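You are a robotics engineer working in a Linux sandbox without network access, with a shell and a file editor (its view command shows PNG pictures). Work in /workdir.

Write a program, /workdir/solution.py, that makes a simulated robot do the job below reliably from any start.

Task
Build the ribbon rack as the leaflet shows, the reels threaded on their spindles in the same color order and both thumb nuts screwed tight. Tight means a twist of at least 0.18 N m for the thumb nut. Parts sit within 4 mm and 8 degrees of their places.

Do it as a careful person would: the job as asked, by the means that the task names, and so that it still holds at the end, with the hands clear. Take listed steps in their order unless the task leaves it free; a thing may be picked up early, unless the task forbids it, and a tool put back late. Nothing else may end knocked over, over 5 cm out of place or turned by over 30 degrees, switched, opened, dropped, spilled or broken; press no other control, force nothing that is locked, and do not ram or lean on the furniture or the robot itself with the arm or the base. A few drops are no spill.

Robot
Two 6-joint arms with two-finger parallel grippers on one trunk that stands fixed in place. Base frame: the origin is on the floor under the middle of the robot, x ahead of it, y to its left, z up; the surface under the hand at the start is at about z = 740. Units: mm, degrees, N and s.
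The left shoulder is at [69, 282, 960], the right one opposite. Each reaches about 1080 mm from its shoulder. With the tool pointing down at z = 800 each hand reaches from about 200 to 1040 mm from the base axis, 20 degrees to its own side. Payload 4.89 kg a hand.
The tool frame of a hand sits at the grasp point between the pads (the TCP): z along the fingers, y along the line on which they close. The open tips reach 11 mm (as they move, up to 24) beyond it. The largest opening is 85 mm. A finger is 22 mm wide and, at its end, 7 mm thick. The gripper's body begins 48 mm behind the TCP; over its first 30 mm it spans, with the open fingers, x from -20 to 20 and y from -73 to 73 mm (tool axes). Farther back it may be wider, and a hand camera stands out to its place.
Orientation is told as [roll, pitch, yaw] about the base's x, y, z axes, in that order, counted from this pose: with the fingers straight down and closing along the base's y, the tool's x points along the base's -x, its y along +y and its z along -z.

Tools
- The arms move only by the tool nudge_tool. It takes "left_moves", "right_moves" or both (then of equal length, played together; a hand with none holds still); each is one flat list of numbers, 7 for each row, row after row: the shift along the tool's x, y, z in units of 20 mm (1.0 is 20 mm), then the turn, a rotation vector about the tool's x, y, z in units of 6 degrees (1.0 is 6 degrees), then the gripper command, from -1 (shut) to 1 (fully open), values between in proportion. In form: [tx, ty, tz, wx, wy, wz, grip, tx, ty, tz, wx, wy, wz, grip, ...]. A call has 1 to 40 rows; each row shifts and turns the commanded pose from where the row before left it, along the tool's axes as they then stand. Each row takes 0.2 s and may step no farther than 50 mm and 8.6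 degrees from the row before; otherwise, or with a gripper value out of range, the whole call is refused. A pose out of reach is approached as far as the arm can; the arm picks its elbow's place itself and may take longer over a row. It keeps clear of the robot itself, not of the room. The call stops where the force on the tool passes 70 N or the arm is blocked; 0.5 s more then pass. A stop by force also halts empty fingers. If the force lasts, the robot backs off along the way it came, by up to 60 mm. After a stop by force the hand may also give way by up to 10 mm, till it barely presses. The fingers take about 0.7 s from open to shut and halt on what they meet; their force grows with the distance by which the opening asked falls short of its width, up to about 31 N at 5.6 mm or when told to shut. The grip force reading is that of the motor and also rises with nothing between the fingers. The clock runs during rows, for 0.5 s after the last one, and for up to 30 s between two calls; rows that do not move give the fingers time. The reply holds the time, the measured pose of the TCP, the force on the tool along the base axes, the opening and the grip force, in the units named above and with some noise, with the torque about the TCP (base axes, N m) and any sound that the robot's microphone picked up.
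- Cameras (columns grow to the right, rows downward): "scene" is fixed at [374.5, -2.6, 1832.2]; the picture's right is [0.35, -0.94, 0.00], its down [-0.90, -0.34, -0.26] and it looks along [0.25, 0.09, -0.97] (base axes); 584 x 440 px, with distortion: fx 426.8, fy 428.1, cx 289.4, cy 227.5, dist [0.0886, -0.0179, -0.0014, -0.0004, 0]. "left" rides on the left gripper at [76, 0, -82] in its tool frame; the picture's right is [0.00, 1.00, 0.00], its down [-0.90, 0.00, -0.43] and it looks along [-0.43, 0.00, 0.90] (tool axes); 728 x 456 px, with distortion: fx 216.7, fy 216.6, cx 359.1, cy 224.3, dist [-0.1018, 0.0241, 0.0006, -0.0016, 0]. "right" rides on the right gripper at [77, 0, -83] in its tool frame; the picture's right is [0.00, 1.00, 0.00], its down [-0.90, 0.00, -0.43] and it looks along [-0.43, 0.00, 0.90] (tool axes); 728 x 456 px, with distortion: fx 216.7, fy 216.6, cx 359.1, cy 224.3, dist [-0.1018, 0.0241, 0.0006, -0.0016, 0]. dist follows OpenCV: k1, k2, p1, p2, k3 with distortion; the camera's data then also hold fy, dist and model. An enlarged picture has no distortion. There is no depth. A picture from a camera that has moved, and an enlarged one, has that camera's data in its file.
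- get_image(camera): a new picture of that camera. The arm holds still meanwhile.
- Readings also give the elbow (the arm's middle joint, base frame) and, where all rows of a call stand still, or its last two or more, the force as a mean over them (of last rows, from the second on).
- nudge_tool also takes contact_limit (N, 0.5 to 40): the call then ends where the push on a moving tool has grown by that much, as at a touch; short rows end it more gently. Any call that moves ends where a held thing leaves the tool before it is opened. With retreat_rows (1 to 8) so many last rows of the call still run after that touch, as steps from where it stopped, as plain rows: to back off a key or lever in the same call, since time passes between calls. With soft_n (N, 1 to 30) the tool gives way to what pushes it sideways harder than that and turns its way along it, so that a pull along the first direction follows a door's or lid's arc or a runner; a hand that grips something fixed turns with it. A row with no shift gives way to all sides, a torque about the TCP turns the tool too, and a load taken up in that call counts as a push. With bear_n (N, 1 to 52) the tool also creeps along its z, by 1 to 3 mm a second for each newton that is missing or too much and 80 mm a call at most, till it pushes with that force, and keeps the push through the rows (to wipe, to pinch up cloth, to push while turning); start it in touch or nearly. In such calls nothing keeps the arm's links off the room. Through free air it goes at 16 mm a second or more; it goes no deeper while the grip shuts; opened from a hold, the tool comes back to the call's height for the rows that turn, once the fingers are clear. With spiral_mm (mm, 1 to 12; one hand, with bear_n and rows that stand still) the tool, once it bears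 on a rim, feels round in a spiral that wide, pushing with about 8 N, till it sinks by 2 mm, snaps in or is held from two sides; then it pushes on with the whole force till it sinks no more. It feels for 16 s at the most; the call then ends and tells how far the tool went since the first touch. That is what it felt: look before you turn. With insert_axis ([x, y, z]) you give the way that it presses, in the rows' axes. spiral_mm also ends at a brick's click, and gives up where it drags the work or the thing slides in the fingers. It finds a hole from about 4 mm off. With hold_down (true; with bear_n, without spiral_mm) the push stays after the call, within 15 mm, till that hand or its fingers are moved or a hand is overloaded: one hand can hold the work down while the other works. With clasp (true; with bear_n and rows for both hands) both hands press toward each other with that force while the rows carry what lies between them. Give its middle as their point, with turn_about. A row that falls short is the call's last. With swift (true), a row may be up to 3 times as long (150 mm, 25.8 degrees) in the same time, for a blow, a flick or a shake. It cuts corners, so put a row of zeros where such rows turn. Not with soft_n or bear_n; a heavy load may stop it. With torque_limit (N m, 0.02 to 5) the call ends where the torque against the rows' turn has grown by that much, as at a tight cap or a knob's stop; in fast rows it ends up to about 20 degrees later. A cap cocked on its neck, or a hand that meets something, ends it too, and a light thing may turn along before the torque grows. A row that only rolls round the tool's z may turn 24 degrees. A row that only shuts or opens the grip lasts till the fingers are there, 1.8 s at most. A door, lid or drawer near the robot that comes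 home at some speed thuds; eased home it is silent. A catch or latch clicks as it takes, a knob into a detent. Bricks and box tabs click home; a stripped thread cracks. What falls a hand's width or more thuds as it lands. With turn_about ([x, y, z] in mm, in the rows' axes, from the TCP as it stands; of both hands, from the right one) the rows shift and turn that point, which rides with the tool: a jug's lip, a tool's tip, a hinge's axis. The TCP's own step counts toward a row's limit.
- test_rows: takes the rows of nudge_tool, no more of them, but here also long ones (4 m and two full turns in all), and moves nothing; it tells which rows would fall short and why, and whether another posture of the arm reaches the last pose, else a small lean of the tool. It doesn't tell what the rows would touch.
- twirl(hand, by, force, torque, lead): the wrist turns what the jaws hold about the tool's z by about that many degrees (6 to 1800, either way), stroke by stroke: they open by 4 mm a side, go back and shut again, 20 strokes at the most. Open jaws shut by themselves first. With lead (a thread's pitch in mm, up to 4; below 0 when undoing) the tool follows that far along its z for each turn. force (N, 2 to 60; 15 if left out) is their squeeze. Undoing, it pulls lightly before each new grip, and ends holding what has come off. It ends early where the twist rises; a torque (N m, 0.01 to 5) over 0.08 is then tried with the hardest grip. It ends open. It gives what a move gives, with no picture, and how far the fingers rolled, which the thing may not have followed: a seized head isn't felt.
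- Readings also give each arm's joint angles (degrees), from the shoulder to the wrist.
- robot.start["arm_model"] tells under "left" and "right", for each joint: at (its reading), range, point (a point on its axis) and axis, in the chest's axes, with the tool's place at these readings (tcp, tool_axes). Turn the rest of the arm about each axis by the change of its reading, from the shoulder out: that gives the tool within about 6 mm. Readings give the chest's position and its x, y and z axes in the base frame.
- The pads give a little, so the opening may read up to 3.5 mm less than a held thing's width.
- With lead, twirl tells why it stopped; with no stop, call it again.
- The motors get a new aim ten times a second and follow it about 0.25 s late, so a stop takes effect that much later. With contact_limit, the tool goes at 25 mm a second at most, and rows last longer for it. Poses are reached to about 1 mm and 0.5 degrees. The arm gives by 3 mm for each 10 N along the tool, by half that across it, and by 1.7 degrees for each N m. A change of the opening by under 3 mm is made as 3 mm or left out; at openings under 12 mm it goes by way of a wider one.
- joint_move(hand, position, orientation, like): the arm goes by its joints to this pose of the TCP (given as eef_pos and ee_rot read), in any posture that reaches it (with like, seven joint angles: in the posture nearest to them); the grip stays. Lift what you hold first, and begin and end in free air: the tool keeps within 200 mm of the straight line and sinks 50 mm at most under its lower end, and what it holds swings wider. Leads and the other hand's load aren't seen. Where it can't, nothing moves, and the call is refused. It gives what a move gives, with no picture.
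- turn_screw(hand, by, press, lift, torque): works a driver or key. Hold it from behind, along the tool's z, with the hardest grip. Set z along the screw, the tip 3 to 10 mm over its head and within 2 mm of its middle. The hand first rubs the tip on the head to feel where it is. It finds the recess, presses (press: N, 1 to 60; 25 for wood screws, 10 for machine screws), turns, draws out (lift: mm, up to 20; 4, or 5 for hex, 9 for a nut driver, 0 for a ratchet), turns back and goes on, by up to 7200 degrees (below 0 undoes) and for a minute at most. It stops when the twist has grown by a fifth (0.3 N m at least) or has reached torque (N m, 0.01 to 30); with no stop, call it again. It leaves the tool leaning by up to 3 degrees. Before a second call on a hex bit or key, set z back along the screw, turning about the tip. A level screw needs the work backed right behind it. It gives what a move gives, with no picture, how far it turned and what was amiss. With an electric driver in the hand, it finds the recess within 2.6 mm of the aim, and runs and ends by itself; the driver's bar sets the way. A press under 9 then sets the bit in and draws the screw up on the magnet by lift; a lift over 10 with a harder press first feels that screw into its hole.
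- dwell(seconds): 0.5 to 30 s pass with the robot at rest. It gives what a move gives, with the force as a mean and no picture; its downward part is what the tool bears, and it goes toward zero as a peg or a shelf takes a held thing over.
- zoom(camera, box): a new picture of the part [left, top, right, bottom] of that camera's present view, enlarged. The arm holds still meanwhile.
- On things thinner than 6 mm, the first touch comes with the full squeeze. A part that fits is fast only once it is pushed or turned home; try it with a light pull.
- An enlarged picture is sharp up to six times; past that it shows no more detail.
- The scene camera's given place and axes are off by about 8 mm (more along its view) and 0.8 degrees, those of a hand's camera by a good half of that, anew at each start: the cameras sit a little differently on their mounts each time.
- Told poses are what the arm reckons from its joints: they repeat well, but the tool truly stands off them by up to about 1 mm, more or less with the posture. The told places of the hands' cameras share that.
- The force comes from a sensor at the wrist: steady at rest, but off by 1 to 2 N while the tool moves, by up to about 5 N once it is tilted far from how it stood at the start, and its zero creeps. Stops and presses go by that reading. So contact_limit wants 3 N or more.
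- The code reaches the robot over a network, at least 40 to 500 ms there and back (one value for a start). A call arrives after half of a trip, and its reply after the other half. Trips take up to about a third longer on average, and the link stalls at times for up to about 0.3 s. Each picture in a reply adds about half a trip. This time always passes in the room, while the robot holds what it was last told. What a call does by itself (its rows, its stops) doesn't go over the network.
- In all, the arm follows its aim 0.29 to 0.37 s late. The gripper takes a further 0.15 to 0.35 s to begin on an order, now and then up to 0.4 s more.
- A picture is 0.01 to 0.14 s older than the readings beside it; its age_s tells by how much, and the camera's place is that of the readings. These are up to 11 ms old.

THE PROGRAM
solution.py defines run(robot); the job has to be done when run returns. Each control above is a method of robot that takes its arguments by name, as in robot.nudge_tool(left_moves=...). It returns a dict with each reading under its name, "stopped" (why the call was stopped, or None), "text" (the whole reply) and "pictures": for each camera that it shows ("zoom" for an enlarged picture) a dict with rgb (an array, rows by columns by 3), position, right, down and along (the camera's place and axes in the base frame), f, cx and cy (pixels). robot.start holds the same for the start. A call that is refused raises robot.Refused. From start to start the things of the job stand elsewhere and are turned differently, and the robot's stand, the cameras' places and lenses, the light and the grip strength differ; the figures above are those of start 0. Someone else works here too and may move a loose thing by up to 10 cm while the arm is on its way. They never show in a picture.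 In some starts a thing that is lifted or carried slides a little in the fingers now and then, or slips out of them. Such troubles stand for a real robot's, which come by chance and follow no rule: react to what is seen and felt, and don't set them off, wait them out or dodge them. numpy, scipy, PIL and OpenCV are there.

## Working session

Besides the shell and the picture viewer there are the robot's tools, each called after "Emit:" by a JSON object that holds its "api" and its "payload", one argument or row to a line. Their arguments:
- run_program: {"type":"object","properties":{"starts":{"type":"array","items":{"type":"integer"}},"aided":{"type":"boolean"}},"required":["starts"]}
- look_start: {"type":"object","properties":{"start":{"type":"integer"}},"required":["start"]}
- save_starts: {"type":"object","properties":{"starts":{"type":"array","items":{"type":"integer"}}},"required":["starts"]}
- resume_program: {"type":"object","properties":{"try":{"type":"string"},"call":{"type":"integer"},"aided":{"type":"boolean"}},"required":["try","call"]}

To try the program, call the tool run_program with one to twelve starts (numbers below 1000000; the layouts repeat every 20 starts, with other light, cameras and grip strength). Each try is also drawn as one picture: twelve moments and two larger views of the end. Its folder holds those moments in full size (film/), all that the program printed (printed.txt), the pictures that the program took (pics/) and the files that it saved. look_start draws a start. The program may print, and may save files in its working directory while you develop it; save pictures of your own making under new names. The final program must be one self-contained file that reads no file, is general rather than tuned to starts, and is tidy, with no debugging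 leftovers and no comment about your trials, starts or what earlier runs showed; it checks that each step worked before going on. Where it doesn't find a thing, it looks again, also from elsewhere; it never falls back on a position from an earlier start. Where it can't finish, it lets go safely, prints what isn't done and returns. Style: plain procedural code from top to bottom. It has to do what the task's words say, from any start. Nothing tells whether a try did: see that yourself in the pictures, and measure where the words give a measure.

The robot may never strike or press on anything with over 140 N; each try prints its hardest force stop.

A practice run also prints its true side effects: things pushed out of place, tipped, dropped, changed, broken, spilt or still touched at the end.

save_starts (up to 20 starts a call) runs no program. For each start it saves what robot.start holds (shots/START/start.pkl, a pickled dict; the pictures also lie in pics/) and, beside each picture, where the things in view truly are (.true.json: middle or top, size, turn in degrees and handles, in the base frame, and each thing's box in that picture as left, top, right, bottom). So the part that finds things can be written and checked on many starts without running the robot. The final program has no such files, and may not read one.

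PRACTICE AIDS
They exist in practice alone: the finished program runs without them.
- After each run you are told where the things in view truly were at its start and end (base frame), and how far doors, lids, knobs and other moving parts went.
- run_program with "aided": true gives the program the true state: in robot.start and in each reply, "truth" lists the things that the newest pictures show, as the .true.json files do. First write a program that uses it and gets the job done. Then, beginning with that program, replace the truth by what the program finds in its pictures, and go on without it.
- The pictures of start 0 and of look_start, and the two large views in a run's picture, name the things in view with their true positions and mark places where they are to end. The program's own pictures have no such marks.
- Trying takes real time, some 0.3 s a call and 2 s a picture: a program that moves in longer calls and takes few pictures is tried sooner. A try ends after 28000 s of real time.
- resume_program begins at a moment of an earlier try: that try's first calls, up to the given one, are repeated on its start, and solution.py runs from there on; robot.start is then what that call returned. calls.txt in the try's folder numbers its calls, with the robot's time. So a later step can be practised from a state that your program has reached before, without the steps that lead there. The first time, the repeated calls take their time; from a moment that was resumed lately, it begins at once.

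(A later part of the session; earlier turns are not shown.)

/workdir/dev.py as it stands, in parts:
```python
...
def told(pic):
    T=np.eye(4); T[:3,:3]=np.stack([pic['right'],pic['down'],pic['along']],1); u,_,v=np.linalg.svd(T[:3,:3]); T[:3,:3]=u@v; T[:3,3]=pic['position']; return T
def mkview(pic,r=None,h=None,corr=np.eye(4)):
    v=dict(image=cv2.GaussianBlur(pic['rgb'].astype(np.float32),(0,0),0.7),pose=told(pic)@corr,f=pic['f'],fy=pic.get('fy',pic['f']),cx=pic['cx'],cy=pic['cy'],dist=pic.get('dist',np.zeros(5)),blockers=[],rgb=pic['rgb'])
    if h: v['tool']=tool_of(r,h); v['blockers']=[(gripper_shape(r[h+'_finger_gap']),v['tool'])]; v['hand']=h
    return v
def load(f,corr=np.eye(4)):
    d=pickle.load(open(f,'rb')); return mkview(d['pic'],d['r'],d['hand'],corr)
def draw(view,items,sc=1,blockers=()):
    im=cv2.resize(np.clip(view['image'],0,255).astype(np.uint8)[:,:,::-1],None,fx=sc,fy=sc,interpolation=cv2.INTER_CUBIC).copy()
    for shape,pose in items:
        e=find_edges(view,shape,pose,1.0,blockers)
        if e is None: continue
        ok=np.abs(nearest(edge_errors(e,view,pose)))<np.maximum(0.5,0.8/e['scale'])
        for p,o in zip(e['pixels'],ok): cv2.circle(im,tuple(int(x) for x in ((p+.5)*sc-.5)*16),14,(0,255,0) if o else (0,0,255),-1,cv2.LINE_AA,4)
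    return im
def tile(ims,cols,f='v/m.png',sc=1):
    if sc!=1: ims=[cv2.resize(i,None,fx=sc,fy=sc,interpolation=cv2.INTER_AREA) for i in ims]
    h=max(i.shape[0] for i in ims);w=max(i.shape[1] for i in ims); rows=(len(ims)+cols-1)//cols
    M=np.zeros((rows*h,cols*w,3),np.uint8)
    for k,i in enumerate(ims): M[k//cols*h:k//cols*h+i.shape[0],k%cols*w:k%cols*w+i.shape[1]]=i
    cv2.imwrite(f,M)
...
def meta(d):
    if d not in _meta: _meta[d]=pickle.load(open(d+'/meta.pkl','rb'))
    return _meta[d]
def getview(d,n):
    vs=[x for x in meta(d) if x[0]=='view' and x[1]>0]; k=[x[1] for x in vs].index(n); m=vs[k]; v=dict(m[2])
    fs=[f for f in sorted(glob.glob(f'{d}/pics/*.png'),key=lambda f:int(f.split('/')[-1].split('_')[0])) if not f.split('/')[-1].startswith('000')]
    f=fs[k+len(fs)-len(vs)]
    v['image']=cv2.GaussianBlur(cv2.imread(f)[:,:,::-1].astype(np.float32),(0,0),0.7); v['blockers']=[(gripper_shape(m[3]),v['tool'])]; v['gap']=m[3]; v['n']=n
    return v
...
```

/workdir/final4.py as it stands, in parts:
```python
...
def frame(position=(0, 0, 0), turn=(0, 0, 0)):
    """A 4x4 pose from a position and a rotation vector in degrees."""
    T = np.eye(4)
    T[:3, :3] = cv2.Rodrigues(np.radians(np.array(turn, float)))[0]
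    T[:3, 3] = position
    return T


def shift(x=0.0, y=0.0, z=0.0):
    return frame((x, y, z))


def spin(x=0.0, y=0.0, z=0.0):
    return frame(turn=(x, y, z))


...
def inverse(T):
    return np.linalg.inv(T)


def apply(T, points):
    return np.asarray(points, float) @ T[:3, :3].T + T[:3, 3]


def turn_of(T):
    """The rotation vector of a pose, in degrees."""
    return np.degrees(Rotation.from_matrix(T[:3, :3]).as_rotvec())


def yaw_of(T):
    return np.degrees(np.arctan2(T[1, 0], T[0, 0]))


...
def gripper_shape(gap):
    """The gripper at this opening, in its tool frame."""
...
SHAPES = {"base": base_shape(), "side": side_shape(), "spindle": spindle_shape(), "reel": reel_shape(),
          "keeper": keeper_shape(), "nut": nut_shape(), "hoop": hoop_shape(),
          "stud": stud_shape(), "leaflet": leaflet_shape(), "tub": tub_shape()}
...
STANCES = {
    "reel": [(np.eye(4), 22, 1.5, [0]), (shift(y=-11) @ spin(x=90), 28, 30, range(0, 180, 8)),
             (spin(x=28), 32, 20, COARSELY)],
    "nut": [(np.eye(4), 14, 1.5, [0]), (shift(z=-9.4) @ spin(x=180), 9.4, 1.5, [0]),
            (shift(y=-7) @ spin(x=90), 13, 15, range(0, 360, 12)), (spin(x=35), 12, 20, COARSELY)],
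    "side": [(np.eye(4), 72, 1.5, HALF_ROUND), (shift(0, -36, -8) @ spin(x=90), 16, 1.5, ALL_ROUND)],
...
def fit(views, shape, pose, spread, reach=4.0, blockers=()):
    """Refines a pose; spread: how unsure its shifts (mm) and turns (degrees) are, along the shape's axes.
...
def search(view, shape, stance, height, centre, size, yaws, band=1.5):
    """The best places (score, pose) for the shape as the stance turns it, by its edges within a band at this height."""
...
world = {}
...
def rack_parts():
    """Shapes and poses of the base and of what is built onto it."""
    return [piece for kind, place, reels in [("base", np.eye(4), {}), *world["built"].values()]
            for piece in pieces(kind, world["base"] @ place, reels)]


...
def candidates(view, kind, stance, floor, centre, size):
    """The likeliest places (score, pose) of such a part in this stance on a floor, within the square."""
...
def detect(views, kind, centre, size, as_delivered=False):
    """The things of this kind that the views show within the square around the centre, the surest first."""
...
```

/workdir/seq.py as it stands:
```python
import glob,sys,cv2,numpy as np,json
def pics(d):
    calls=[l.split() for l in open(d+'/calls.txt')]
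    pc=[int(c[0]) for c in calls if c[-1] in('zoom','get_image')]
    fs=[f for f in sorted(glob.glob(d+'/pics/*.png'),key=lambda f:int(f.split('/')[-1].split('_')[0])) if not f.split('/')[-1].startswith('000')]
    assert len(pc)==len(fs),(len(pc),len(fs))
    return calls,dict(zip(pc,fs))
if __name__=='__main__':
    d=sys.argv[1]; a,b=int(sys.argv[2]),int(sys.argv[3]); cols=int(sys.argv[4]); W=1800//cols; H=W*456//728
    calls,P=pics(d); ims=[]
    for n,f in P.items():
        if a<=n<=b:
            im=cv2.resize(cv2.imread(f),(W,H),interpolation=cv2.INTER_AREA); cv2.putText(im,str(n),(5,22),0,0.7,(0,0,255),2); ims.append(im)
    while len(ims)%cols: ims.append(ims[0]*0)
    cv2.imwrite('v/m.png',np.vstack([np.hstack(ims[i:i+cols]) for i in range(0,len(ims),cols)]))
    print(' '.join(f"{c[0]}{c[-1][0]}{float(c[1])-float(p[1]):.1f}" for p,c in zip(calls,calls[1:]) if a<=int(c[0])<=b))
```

View /workdir/v/m.png

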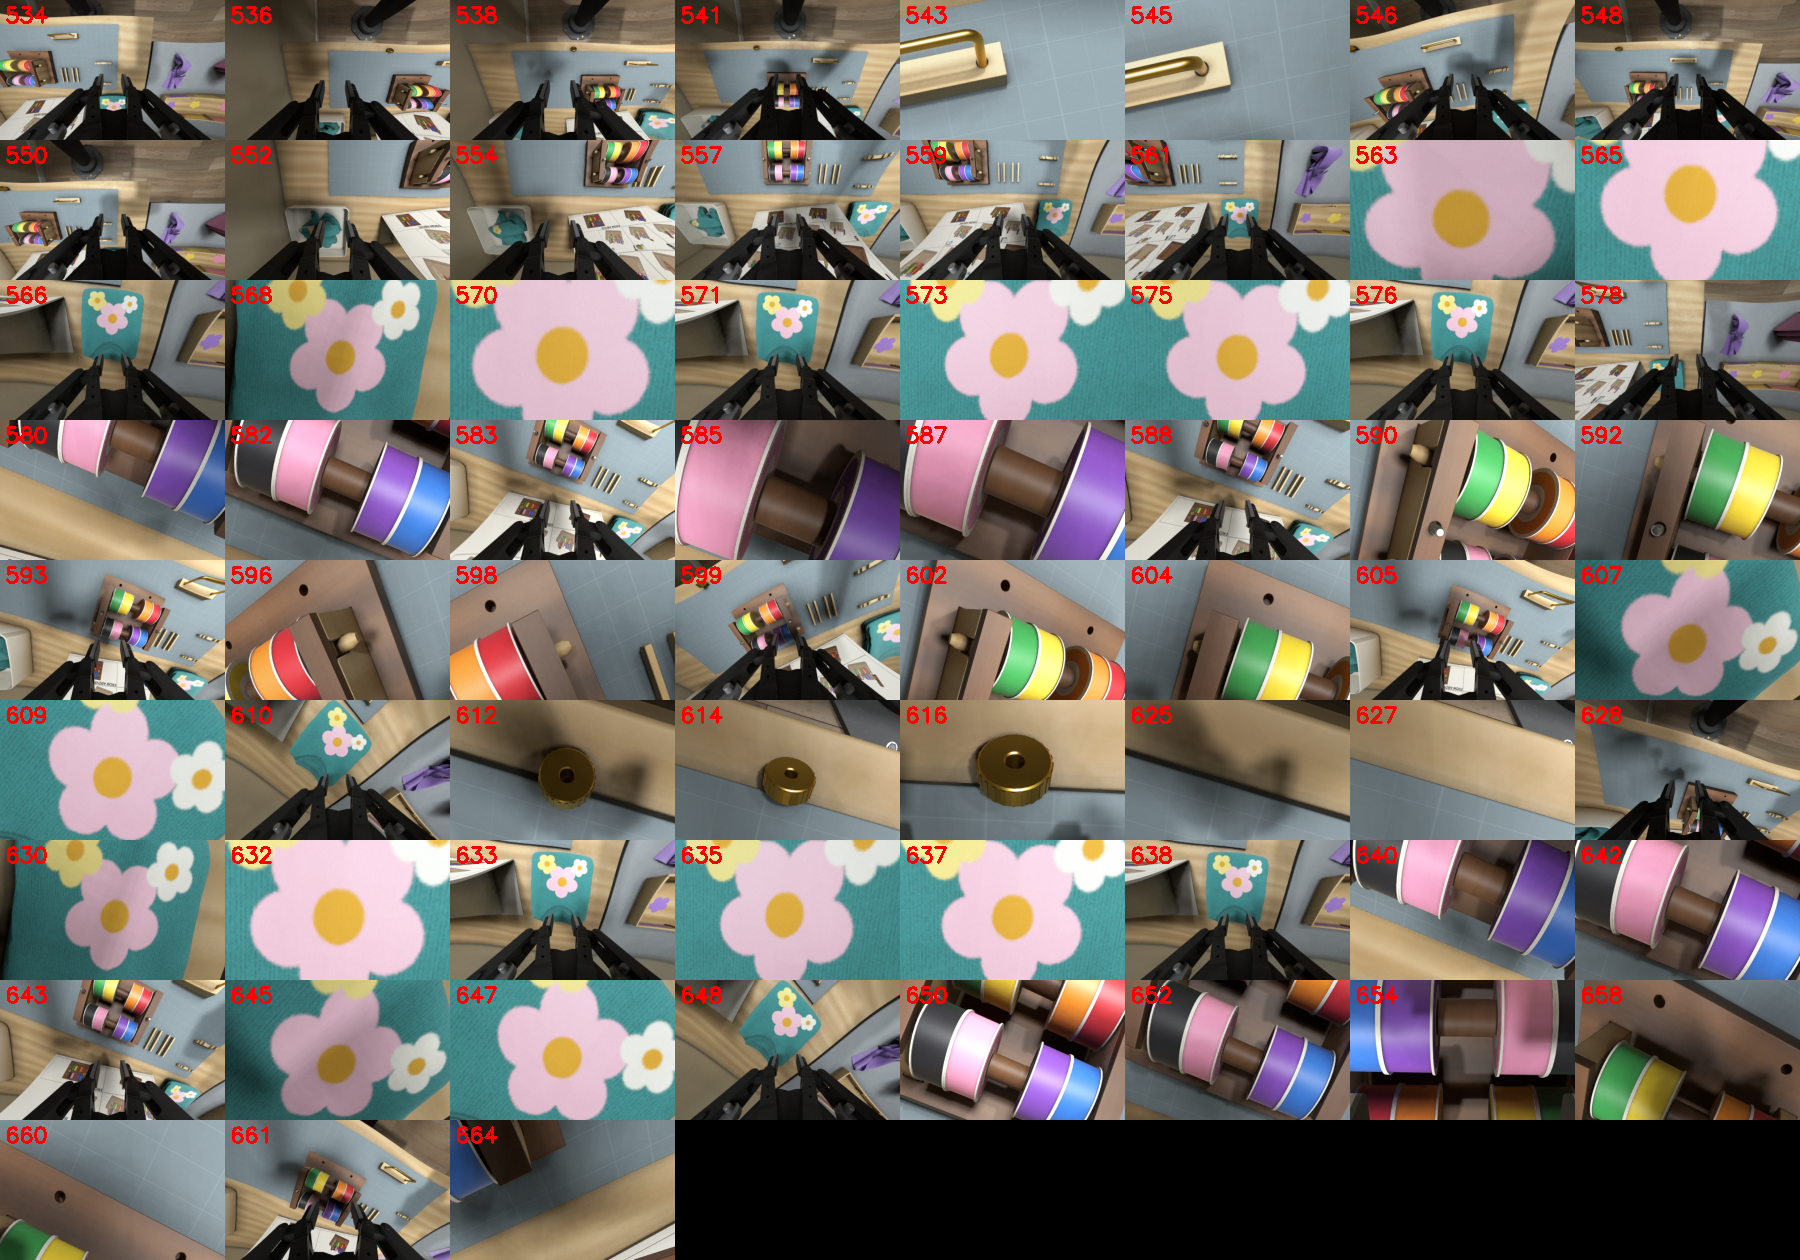

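```bash
cd /workdir; uptime; nproc; python3 sm.py runs/069_start123 | cut -c1-900; grep -n "FORCED\|SETBACK\|examine\|choose_grip\|dropped" runs/069_start123/log.txt | cut -c1-220 | head -60; echo; grep -n "FORCED\|SETBACK\|examine\|choose_grip\|dropped\|pick" runs/069_start132/log.txt | cut -c1-220 | head -70
```

```text
 09:12:01 up 20:03,  0 users,  load average: 0.07, 0.33, 0.80
2
0:are  | 47:side DROP+37+215+73 (thud) <<63 the side right hand>> 71:sight0.19 <<71 the right side is not seen in its place>> 78:None(side@837,-41,821) 83:None(side@798,-165,823) h0.35  | 112:side (thud) DROP+38+71+177 <<125 the side left hand>> 133:sight0.32 <<133 the left side is not seen in its place>> 141:None(side@821,-28,820) 146:None(side@796,-30,826) S*13 181:None(side@829,-26,786) S 190:None(side@827,-23,787) 195:None(side@829,-26,783) S*2 204:None(side@545,-216,815) 209:None(side@544,-66,813) <<209 no side was found>> S*16 253:None(side@544,-66,813) 258:None(side@545,-216,815) <<258 no side was found>>  | RuntimeError: dev limit
16:[53 215s] examine right side@824,115,820 t0 0.73 -> ('side@824,117,820 t0 0.83', 0.95, 'TE', '[-0.9  1.7  1. ]')
17:[53 215s] choose_grip 14 [-3.42  0.   -7.7   0.   -8.    0.  ] room 8
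19:[58 230s] FORCED DROP side []
20:[59 232s]   dropped at [ 37.05 215.04  73.04]
23:[63 240s] SETBACK the side slipped out of the right hand
26:[71 251s] SETBACK the right side is not seen in its place
28:[78 259s] examine right side@837,-41,821 t0 1.00 -> None
29:[83 275s] examine right side@798,-165,823 t1 1.00 -> None
30:[87 290s] examine right side@818,11,820 t0 0.64 -> ('side@819,11,821 t0 0.86', 0.93, 'TE', '[-0.2  2.   1. ]')
31:[87 290s] choose_grip 14 [ -6.76   0.    -8.41   0.   -16.     0.  ] room 2.2
47:[117 353s] examine left side@825,55,820 t0 0.72 -> ('side@825,57,820 t0 0.85', 0.89, 'TE', '[-0.3  1.6  0.7]')
48:[117 353s] choose_grip 14 [-0.    0.   -7.46  0.   -0.    0.  ] room 8
51:[123 375s] FORCED DROP side []
53:[124 378s]   dropped at [ 37.64  70.54 176.97]
54:[125 379s] SETBACK the side slipped out of the left hand
57:[133 390s] SETBACK the left side is not seen in its place
59:[141 405s] examine right side@821,-28,820 t0 1.00 -> None
60:[146 419s] examine right side@796,-30,826 t0 1.00 -> None
74:[181 547s] examine right side@829,-26,786 t91 0.52 -> None
76:[190 584s] examine right side@827,-23,787 t83 0.51 -> None
77:[195 601s] examine right side@829,-26,783 t94 0.50 -> None
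80:[204 628s] examine right side@545,-216,815 t7 0.54 -> None
81:[209 636s] examine right side@544,-66,813 t7 0.52 -> None
82:[209 636s] SETBACK no side was found
102:[253 769s] examine right side@544,-66,813 t7 0.53 -> None
103:[258 778s] examine right side@545,-216,815 t7 0.53 -> None
104:[258 778s] SETBACK no side was found

15:[46 161s] examine left side@725,206,820 t0 0.72 -> ('side@725,206,819 t0 0.85', 0.93, 'TE', '[ 0.2  0.6 -0.4]')
16:[46 161s] choose_grip 14 [-0.    0.   -7.46  0.   -0.    0.  ] room 8
18:[52 184s] pick left side@725,206,819 t0 0.75 [725.2  205.77 819.1   -0.29   0.02   0.19] gap 15.9 share 0.97
19:[52 184s] FORCED DROP side []
21:[53 187s]   dropped at [ 43.02 128.66 165.87]
22:[54 188s] SETBACK the side slipped out of the left hand
25:[62 199s] SETBACK the right side is not seen in its place
27:[69 206s] examine left side@728,181,820 t0 1.00 -> None
28:[75 233s] examine right side@699,-17,825 t1 1.00 -> None
29:[80 254s] examine left side@725,269,820 t0 0.70 -> ('side@725,269,819 t0 0.85', 0.86, 'TE', '[ 0.3  1.9 -1.1]')
30:[80 254s] choose_grip 14 [-0.    0.   -7.46  0.   -0.    0.  ] room 8
32:[84 267s] SETBACK the fingers met something on the way to the side
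34:[91 276s] examine left side@725,269,819 t0 0.75 -> ('side@725,272,819 t0 0.81', 0.81, 'TE', '[ 0.2  3.  -1. ]')
35:[91 276s] choose_grip 14 [-0.    0.   -7.46  0.   -0.    0.  ] room 2
37:[95 287s] SETBACK the fingers met something on the way to the side
39:[102 296s] examine left side@725,272,819 t0 0.71 -> ('side@725,274,820 t7 0.82', 0.82, 'TE', '[ 0.3  0.6 -1.1]')
40:[102 296s] choose_grip 14 [-0.    0.   -7.46  0.   -0.    0.  ] room -4
41:[102 296s] choose_grip 120 [20.    0.   -7.46  0.   -0.    0.  ] room 8
43:[106 308s] SETBACK the fingers met something on the way to the side
45:[113 317s] examine left side@725,274,820 t7 0.72 -> ('side@725,272,820 t0 0.77', 0.84, 'TE', '[ 0.3  2.5 -0.9]')
46:[113 317s] choose_grip 14 [-0.    0.   -7.46  0.   -0.    0.  ] room -4
47:[113 317s] choose_grip 120 [-20.     0.    -7.46   0.    -0.     0.  ] room 8
49:[117 331s] SETBACK the fingers met something on the way to the side
51:[124 340s] examine left side@725,272,820 t0 0.67 -> ('side@725,272,820 t0 0.82', 0.83, 'TE', '[ 0.2  2.9 -0.7]')
52:[124 340s] choose_grip 14 [-0.    0.   -7.46  0.   -0.    0.  ] room -4
53:[124 340s] choose_grip 120 [48.    0.   -7.46  0.   -0.    0.  ] room 8
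55:[128 352s] SETBACK the fingers met something on the way to the side
57:[135 361s] examine left side@725,272,820 t0 0.72 -> ('side@725,267,820 t0 0.87', 0.88, 'TE', '[ 0.3  0.9 -0.8]')
58:[135 361s] choose_grip 14 [-0.    0.   -7.46  0.   -0.    0.  ] room -4
59:[135 361s] choose_grip 120 [-48.     0.    -7.46   0.    -0.     0.  ] room 8
61:[139 373s] SETBACK the fingers met something on the way to the side
63:[146 382s] examine left side@725,267,820 t0 0.77 -> ('side@725,272,820 t0 0.80', 0.8, 'TE', '[ 0.2  2.6 -0.5]')
64:[146 382s] choose_grip 14 [-0.    0.   -7.46  0.   -0.    0.  ] room -4
65:[146 382s] choose_grip 120 [20.    0.   -7.46  0.   -0.    0.  ] room 2
67:[150 394s] SETBACK the fingers met something on the way to the side
69:[157 403s] examine left side@725,272,820 t0 0.70 -> ('side@725,272,820 t0 0.75', 0.83, 'TE', '[ 0.3  2.8 -0.8]')
70:[157 403s] choose_grip 14 [-0.    0.   -7.46  0.   -0.    0.  ] room -4
71:[157 403s] choose_grip 120 [-20.     0.    -7.46   0.    -0.     0.  ] room 2
73:[161 415s] SETBACK the fingers met something on the way to the side
75:[168 424s] examine left side@725,272,820 t0 0.65 -> ('side@725,265,819 t0 0.84', 0.85, 'TE', '[ 0.3  0.5 -1.2]')
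76:[168 424s] choose_grip 14 [-0.    0.   -7.46  0.   -0.    0.  ] room -4
77:[168 424s] choose_grip 120 [48.    0.   -7.46  0.   -0.    0.  ] room 2
79:[172 435s] SETBACK the fingers met something on the way to the side
```

```bash
cd /workdir && python3 seq.py runs/069_start123 60 175 7 >/dev/null && cp v/m.png v/a.png && python3 seq.py runs/069_start132 55 175 7 > /dev/null && cp v/m.png v/b.png
```

```text
(no output)
```

View /workdir/v/a.png

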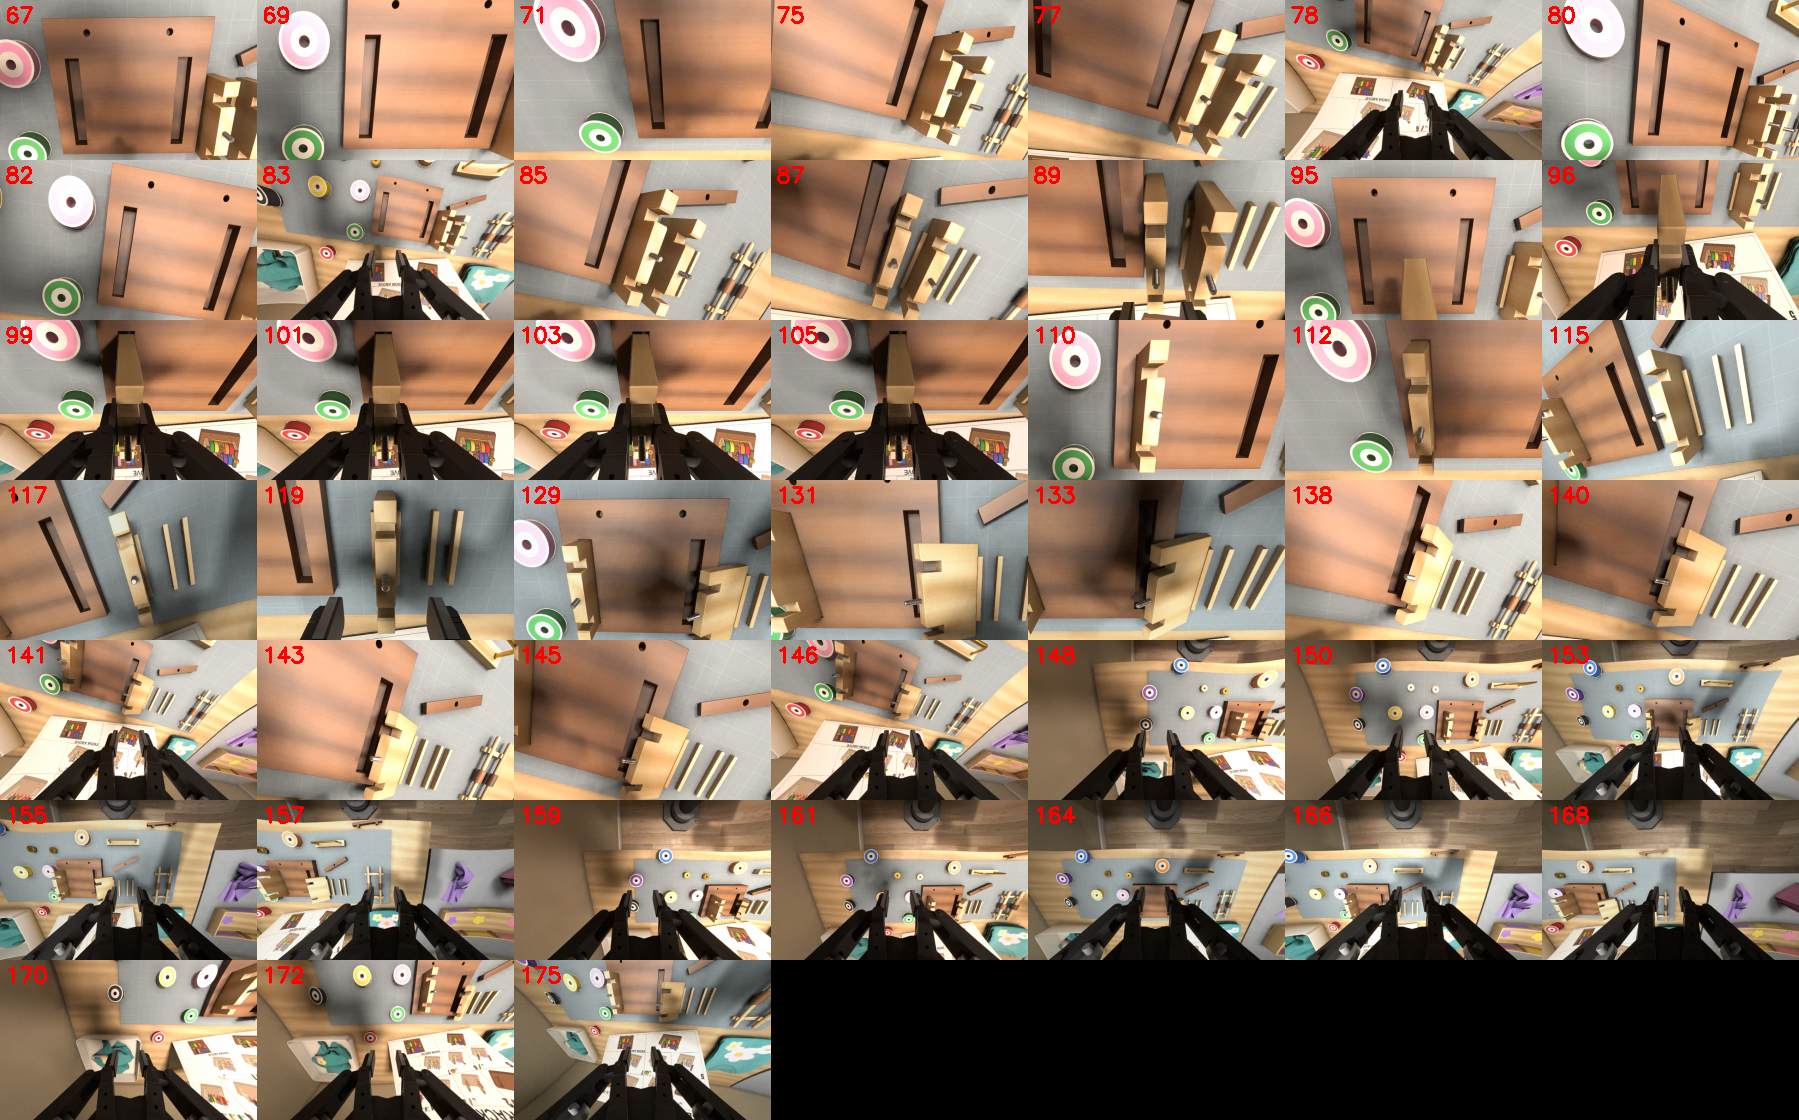

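View /workdir/v/b.png

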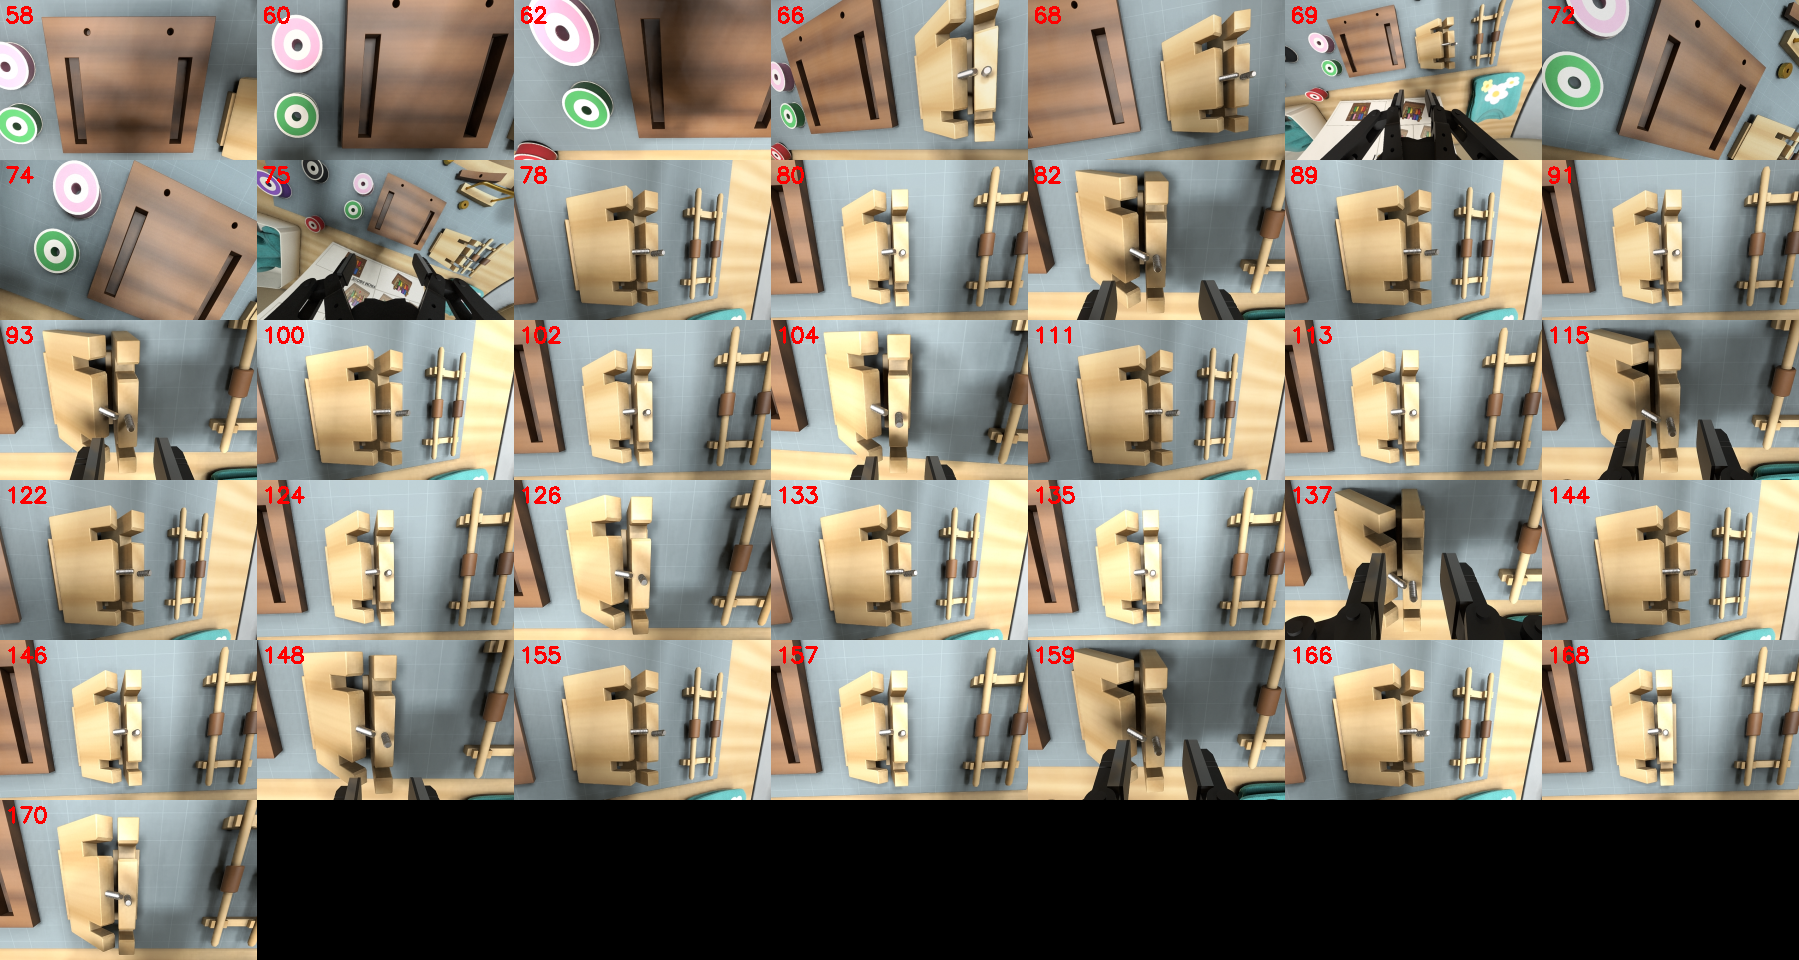

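```bash
cd /workdir && cat > t_lean.py <<'EOF'
import sys,time
from dev import *
def setup(d,ck):
    w=pickle.load(open(d+f'/ck{ck}.pkl','rb')); w.pop('NC'); world.clear(); world.update(w)
def truthof(d,n):
    t=[x for x in meta(d) if x[0]=='truth' and x[1]==n][0][2]
    if isinstance(t,dict): t=t.get('things') or [x for v in t.values() for x in (v['things'] if isinstance(v,dict) else v)]
    return [np.round(x['centre']) for x in t if x['name']=='slotted side']
def th(t): return f"{apply(t['pose'],(0,0,-26.5)).round(1)} tilt{np.degrees(np.arccos(min(1,t['pose'][2,2]))):.0f} yaw{yaw_of(t['pose']):.0f} sh{t['share']:.2f} sc{t['score']:.2f}"
extra=eval(sys.argv[1])
STANCES['side']=STANCES['side'][:2]+extra
for d,ck,pairs,singles in (('runs/069_start123',2,[(140,138),(145,143)],[141,153,155,175]),('runs/069_start132',1,[(68,66),(80,78)],[69,75])):
    setup(d,ck)
    for a,b in pairs:
        views=[getview(d,a),getview(d,b)]; T=truthof(d,a); c=min(T,key=lambda p:abs(p[2]-780)); t0=time.time()
        for order in (views,views[::-1]):
            f=detect(order,'side',np.array(c)+(4,-4,0),25+58)
            print(d,a,T,round(time.time()-t0,1),[th(t) for t in f[:3]],flush=True)
    for a in singles:
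        v=getview(d,a); T=truthof(d,a); t0=time.time()
        f=detect([v],'side',world['base'][:3,3]+(0,100,0),150)
        print(d,a,round(time.time()-t0,1),[th(t) for t in f[:4]],flush=True)
EOF
python3 t_lean.py "[(spin(x=a)@shift(z=36),h,50,range(0,360,8)) for a,h in ((30,37),(60,28))]"
```

```text
runs/069_start123 140 [array([830.,  -1., 779.]), array([ 798., -169.,  797.])] 7.2 ['[828.7   0.6 795.8] tilt121 yaw0 sh0.49 sc0.49']
runs/069_start123 140 [array([830.,  -1., 779.]), array([ 798., -169.,  797.])] 15.9 ['[828.7   0.6 795.9] tilt120 yaw1 sh0.50 sc0.46']
runs/069_start123 145 [array([830.,  -1., 779.]), array([ 798., -169.,  797.])] 7.4 ['[828.6   1.3 792.7] tilt115 yaw0 sh0.62 sc0.57']
runs/069_start123 145 [array([830.,  -1., 779.]), array([ 798., -169.,  797.])] 15.5 ['[828.7   0.6 780.1] tilt57 yaw0 sh0.85 sc0.69', '[828.6   1.3 792.7] tilt115 yaw0 sh0.62 sc0.55']
runs/069_start123 141 15.3 ['[828.6   0.8 783.1] tilt95 yaw0 sh0.53 sc0.51']
runs/069_start123 153 14.6 []
runs/069_start123 155 18.3 ['[828.2  -2.4 780.8] tilt63 yaw1 sh0.60 sc0.50', '[740.2 -53.6 778.5] tilt90 yaw90 sh0.48 sc0.43', '[740.  -35.  836.4] tilt90 yaw90 sh0.47 sc0.40']
runs/069_start123 175 16.8 ['[829.4   0.1 786.1] tilt91 yaw-1 sh0.55 sc0.52']
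runs/069_start132 68 [array([723., 231., 792.]), array([725., 267., 794.])] 5.2 ['[725.2 269.  792.9] tilt0 yaw0 sh0.83 sc0.77']
runs/069_start132 68 [array([723., 231., 792.]), array([725., 267., 794.])] 9.4 ['[725.2 269.  792.9] tilt0 yaw0 sh0.83 sc0.79']
runs/069_start132 80 [array([723., 231., 792.]), array([725., 267., 794.])] 4.6 ['[725.3 268.9 792.9] tilt0 yaw0 sh0.86 sc0.85', '[725.3 267.8 793. ] tilt3 yaw0 sh0.82 sc0.75']
runs/069_start132 80 [array([723., 231., 792.]), array([725., 267., 794.])] 10.3 ['[725.3 268.9 792.9] tilt0 yaw0 sh0.86 sc0.78', '[752.9 269.2 792.7] tilt0 yaw0 sh0.47 sc0.41']
runs/069_start132 69 12.9 ['[725.1 268.5 793.1] tilt0 yaw0 sh0.74 sc0.69']
runs/069_start132 75 12.1 ['[725.1 268.7 792.9] tilt0 yaw0 sh0.53 sc0.45']
```

```bash
cd /workdir && cat > t_lean2.py <<'EOF'
import sys,time
from dev import *
exec(open('t_lean.py').read().split('extra=')[0].split('from dev import *')[1])
ims=[]
for d,ck,pairs,c in (('runs/069_start123',2,[(140,138),(145,143)],(830,-1,779)),('runs/069_start132',1,[(68,66),(80,78)],(723,231,792))):
    setup(d,ck)
    for a,b in pairs:
        views=[getview(d,a),getview(d,b)]; best=(0,)
        for tilt in range(20,71,10):
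            for yaw in (0,180):
                p=frame(c,(0,0,yaw))@spin(x=tilt)@shift(z=26.5)
                for r in (8,4): p,s=fit(views,SHAPES['side'],p,(3,3,3,5,2,2),r,rack_parts())
                if s>best[0]: best=(s,p)
        s,P=best; print(d,a,'true',round(s,2),apply(P,(0,0,-36)).round(1),np.degrees(np.arccos(P[2,2])).round(),yaw_of(P).round())
        ims+=[draw(v,[(SHAPES['side'],P)]) for v in views]
        for v in views:
          for ang,h in ((30,40),(45,36),(60,28)):
            st=(spin(x=ang)@shift(z=36),h,50,range(0,360,8))
            hits=candidates(v,'side',st,world['mat'],np.array(c)+(4,-4,0),83)
            print('  ',v['n'],ang,[(round(float(sc),2),(apply(p,(0,0,-36))-apply(P,(0,0,-36))).round().tolist(),int(np.linalg.norm(turn_of(inverse(P)@p)))) for sc,p in hits])
tile(ims,4,sc=0.6)
EOF
python3 t_lean2.py
```

```text
runs/069_start123 140 true 0.96 [828.8   8.  774.6] 56.0 0.0
   140 30 []
   140 45 []
   140 60 []
   138 30 []
   138 45 []
   138 60 []
runs/069_start123 145 true 0.94 [828.7   8.1 774.5] 56.0 0.0
   145 30 []
   145 45 []
   145 60 []
   143 30 []
   143 45 []
   143 60 [(0.4, [4.0, -3.0, 2.0], 4)]
runs/069_start132 68 true 0.95 [723.2 224.9 784.7] 42.0 -180.0
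   68 30 []
   68 45 []
   68 60 []
   66 30 []
   66 45 []
   66 60 []
runs/069_start132 80 true 0.94 [723.2 224.9 784.7] 42.0 -180.0
   80 30 []
   80 45 []
   80 60 []
   78 30 []
   78 45 []
   78 60 []
```

View /workdir/v/m.png

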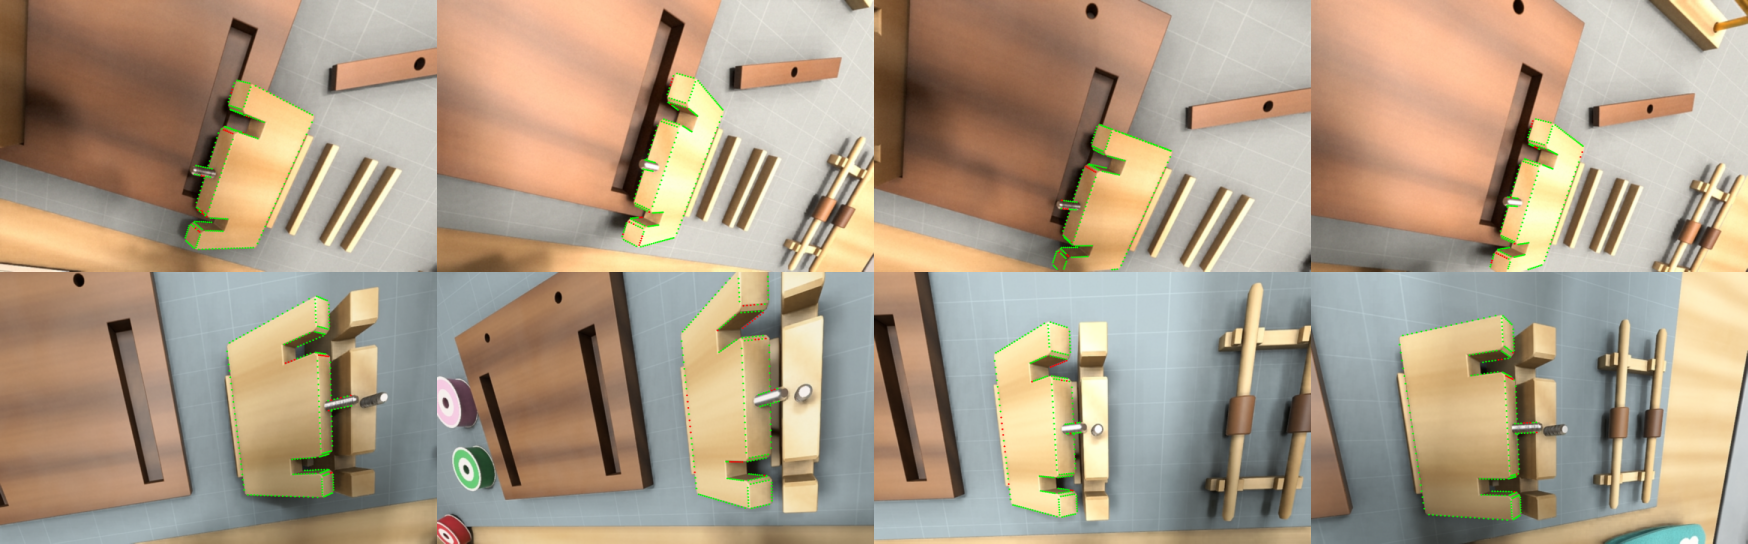

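```bash
cd /workdir && cat > t_lean3.py <<'EOF'
import sys,time
from dev import *
exec(open('t_lean.py').read().split('extra=')[0].split('from dev import *')[1])
for d,ck,ns,P in (('runs/069_start123',2,[140,138,145,143,141,155,175,153],frame((828.8,8,774.6))@spin(x=56)@shift(z=36)),('runs/069_start132',1,[68,66,80,78,69,75],frame((723.2,224.9,784.7),(0,0,180))@spin(x=42)@shift(z=36))):
    setup(d,ck)
    for n in ns:
        v=getview(d,n)
        for band in (9,25):
          out=[];t0=time.time()
          for ang in (20,35,50,62,74):
            h=72*np.cos(np.radians(ang))+8*np.sin(np.radians(ang))+2
            hits=search(v,SHAPES['side'],spin(x=ang),world['mat']+h,P[:2,3]+(14,-15),70,range(-2,358,4),band)
            good=[(k,round(float(sc),2),int(np.linalg.norm(turn_of(inverse(P)@p)))) for k,(sc,p) in enumerate(hits) if np.linalg.norm((p-P)[:2,3])<14 and np.linalg.norm(turn_of(inverse(P)@p))<30]
            out.append((ang,good[:1]))
          print(d[-3:],n,band,round(time.time()-t0,1),[o for o in out if o[1]])
EOF
python3 t_lean3.py
```

```text
123 140 9 2.2 [(35, [(2, 0.26, 21)]), (50, [(0, 0.47, 6)]), (62, [(0, 0.58, 6)]), (74, [(1, 0.38, 18)])]
123 140 25 2.2 [(35, [(0, 0.27, 21)]), (50, [(0, 0.47, 6)]), (62, [(0, 0.55, 6)]), (74, [(0, 0.32, 18)])]
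123 138 9 2.1 [(50, [(0, 0.5, 6)]), (62, [(0, 0.58, 6)])]
123 138 25 2.2 [(50, [(0, 0.49, 6)]), (62, [(0, 0.54, 6)]), (74, [(3, 0.25, 18)])]
123 145 9 2.0 [(50, [(0, 0.4, 6)]), (62, [(0, 0.48, 6)]), (74, [(0, 0.33, 20)])]
123 145 25 2.0 [(50, [(0, 0.37, 6)]), (62, [(0, 0.42, 6)]), (74, [(0, 0.27, 20)])]
123 143 9 2.0 [(35, [(0, 0.31, 21)]), (50, [(0, 0.48, 6)]), (62, [(0, 0.56, 6)])]
123 143 25 2.0 [(35, [(0, 0.31, 21)]), (50, [(0, 0.46, 6)]), (62, [(0, 0.54, 6)]), (74, [(1, 0.27, 18)])]
123 141 9 1.8 [(50, [(0, 0.52, 6)]), (62, [(0, 0.6, 6)]), (74, [(0, 0.39, 18)])]
123 141 25 1.9 [(35, [(1, 0.27, 21)]), (50, [(0, 0.52, 6)]), (62, [(0, 0.57, 6)]), (74, [(0, 0.31, 18)])]
123 155 9 1.9 [(50, [(0, 0.34, 6)]), (62, [(1, 0.35, 6)]), (74, [(0, 0.35, 18)])]
123 155 25 1.9 [(50, [(0, 0.29, 6)]), (62, [(1, 0.3, 6)]), (74, [(0, 0.25, 18)])]
123 175 9 1.9 [(35, [(0, 0.29, 21)]), (50, [(0, 0.5, 6)]), (62, [(0, 0.58, 6)]), (74, [(0, 0.43, 18)])]
123 175 25 2.1 [(50, [(0, 0.44, 6)]), (62, [(0, 0.5, 6)]), (74, [(0, 0.37, 18)])]
123 153 9 2.1 [(62, [(0, 0.25, 6)])]
123 153 25 2.2 []
132 68 9 1.9 [(35, [(1, 0.52, 7)]), (50, [(0, 0.59, 8)]), (62, [(0, 0.48, 20)])]
132 68 25 2.0 [(20, [(2, 0.43, 22)]), (35, [(1, 0.58, 7)]), (50, [(0, 0.52, 8)]), (62, [(0, 0.48, 20)])]
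132 66 9 1.8 [(20, [(2, 0.37, 22)]), (35, [(1, 0.53, 7)]), (50, [(0, 0.46, 8)])]
132 66 25 2.0 [(20, [(2, 0.37, 22)]), (35, [(1, 0.53, 7)]), (50, [(0, 0.45, 8)]), (62, [(0, 0.31, 20)])]
132 80 9 1.8 [(20, [(2, 0.37, 22)]), (35, [(1, 0.57, 7)]), (50, [(0, 0.44, 8)])]
132 80 25 1.7 [(20, [(2, 0.37, 22)]), (35, [(0, 0.56, 7)]), (50, [(0, 0.43, 8)])]
132 78 9 1.7 [(35, [(1, 0.51, 7)]), (50, [(0, 0.61, 8)]), (62, [(0, 0.49, 20)])]
132 78 25 1.7 [(20, [(2, 0.4, 22)]), (35, [(1, 0.54, 7)]), (50, [(0, 0.56, 8)]), (62, [(0, 0.46, 20)])]
132 69 9 1.7 [(35, [(1, 0.56, 7)]), (50, [(0, 0.63, 8)]), (62, [(0, 0.47, 20)])]
132 69 25 1.8 [(20, [(1, 0.47, 22)]), (35, [(1, 0.57, 7)]), (50, [(0, 0.6, 8)]), (62, [(0, 0.48, 20)])]
132 75 9 2.1 [(35, [(0, 0.68, 7)]), (50, [(0, 0.63, 8)])]
132 75 25 2.4 [(35, [(0, 0.7, 7)]), (50, [(0, 0.59, 8)])]
```

```bash
cd /workdir && cat > t_lean4.py <<'EOF'
import sys,time,json
from dev import *
import seq
exec(open('t_lean.py').read().split('extra=')[0].split('from dev import *')[1])
STANCES['side']=STANCES['side'][:2]+eval(sys.argv[1])
d='runs/067_start468'; setup('runs/069_start468',2)
calls,P=seq.pics(d)
def view(n,h):
    f=P[n]; pic=json.load(open(f[:-3]+'json')); pic['rgb']=cv2.imread(f)[:,:,::-1]
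    if 'f' not in pic: print(pic.keys())
    v=mkview(pic,corr=world['correction'][h]); v['hand']=h; v['tool']=told(pic)@inverse(world['mount'][h]); v['blockers']=[(gripper_shape(35),v['tool'])]; return v
print([n for n in P if 75<n<135], world['base'][:3,3])
for n in [n for n in P if 75<n<135]:
    pic=json.load(open(P[n][:-3]+'json')); print(n,P[n].split('/')[-1],np.round(pic['position']),pic.get('camera'),end='; ')
EOF
python3 t_lean4.py "[]"; python3 seq.py runs/067_start468 75 135 6 >/dev/null;  (python3 t_lean.py "[(spin(x=a),h,9,ALL_ROUND) for a,h in ((25,70),(45,59),(63,42))]" > t_lean.out 2>&1 &) ; sleep 1
```

```text
[80, 82, 84, 88, 90, 91, 93, 95, 96, 98, 100, 102, 111, 113, 114, 116, 118, 121, 123, 125, 127, 129, 132, 134] [735.11  -0.24 769.63]
80 105_zoom.png [ 679.   -0. 1031.] None; 82 107_zoom.png [738. 118. 998.] None; 84 109_zoom.png [666.  44. 978.] None; 88 114_zoom.png [794. 142. 985.] None; 90 116_zoom.png [ 771.   62. 1007.] None; 91 117_left.png [ 771.   62. 1007.] None; 93 120_zoom.png [759. 158. 990.] None; 95 122_zoom.png [ 758.   66. 1012.] None; 96 123_left.png [ 758.   66. 1012.] None; 98 126_zoom.png [793. 255. 956.] None; 100 128_zoom.png [791. 158. 980.] None; 102 131_zoom.png [753. 117. 904.] None; 111 141_zoom.png [790. 255. 958.] None; 113 143_zoom.png [791. 158. 972.] None; 114 144_left.png [791. 158. 972.] None; 116 147_right.png [ 645. -400. 1068.] None; 118 149_right.png [ 645. -201. 1067.] None; 121 152_left.png [ 645.    0. 1068.] None; 123 155_left.png [ 645.  200. 1069.] None; 125 157_left.png [ 645.  400. 1068.] None; 127 159_right.png [ 535. -400. 1067.] None; 129 161_right.png [ 534. -201. 1067.] None; 132 165_left.png [ 535.    0. 1068.] None; 134 167_left.png [ 535.  200. 1068.] None; 
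```

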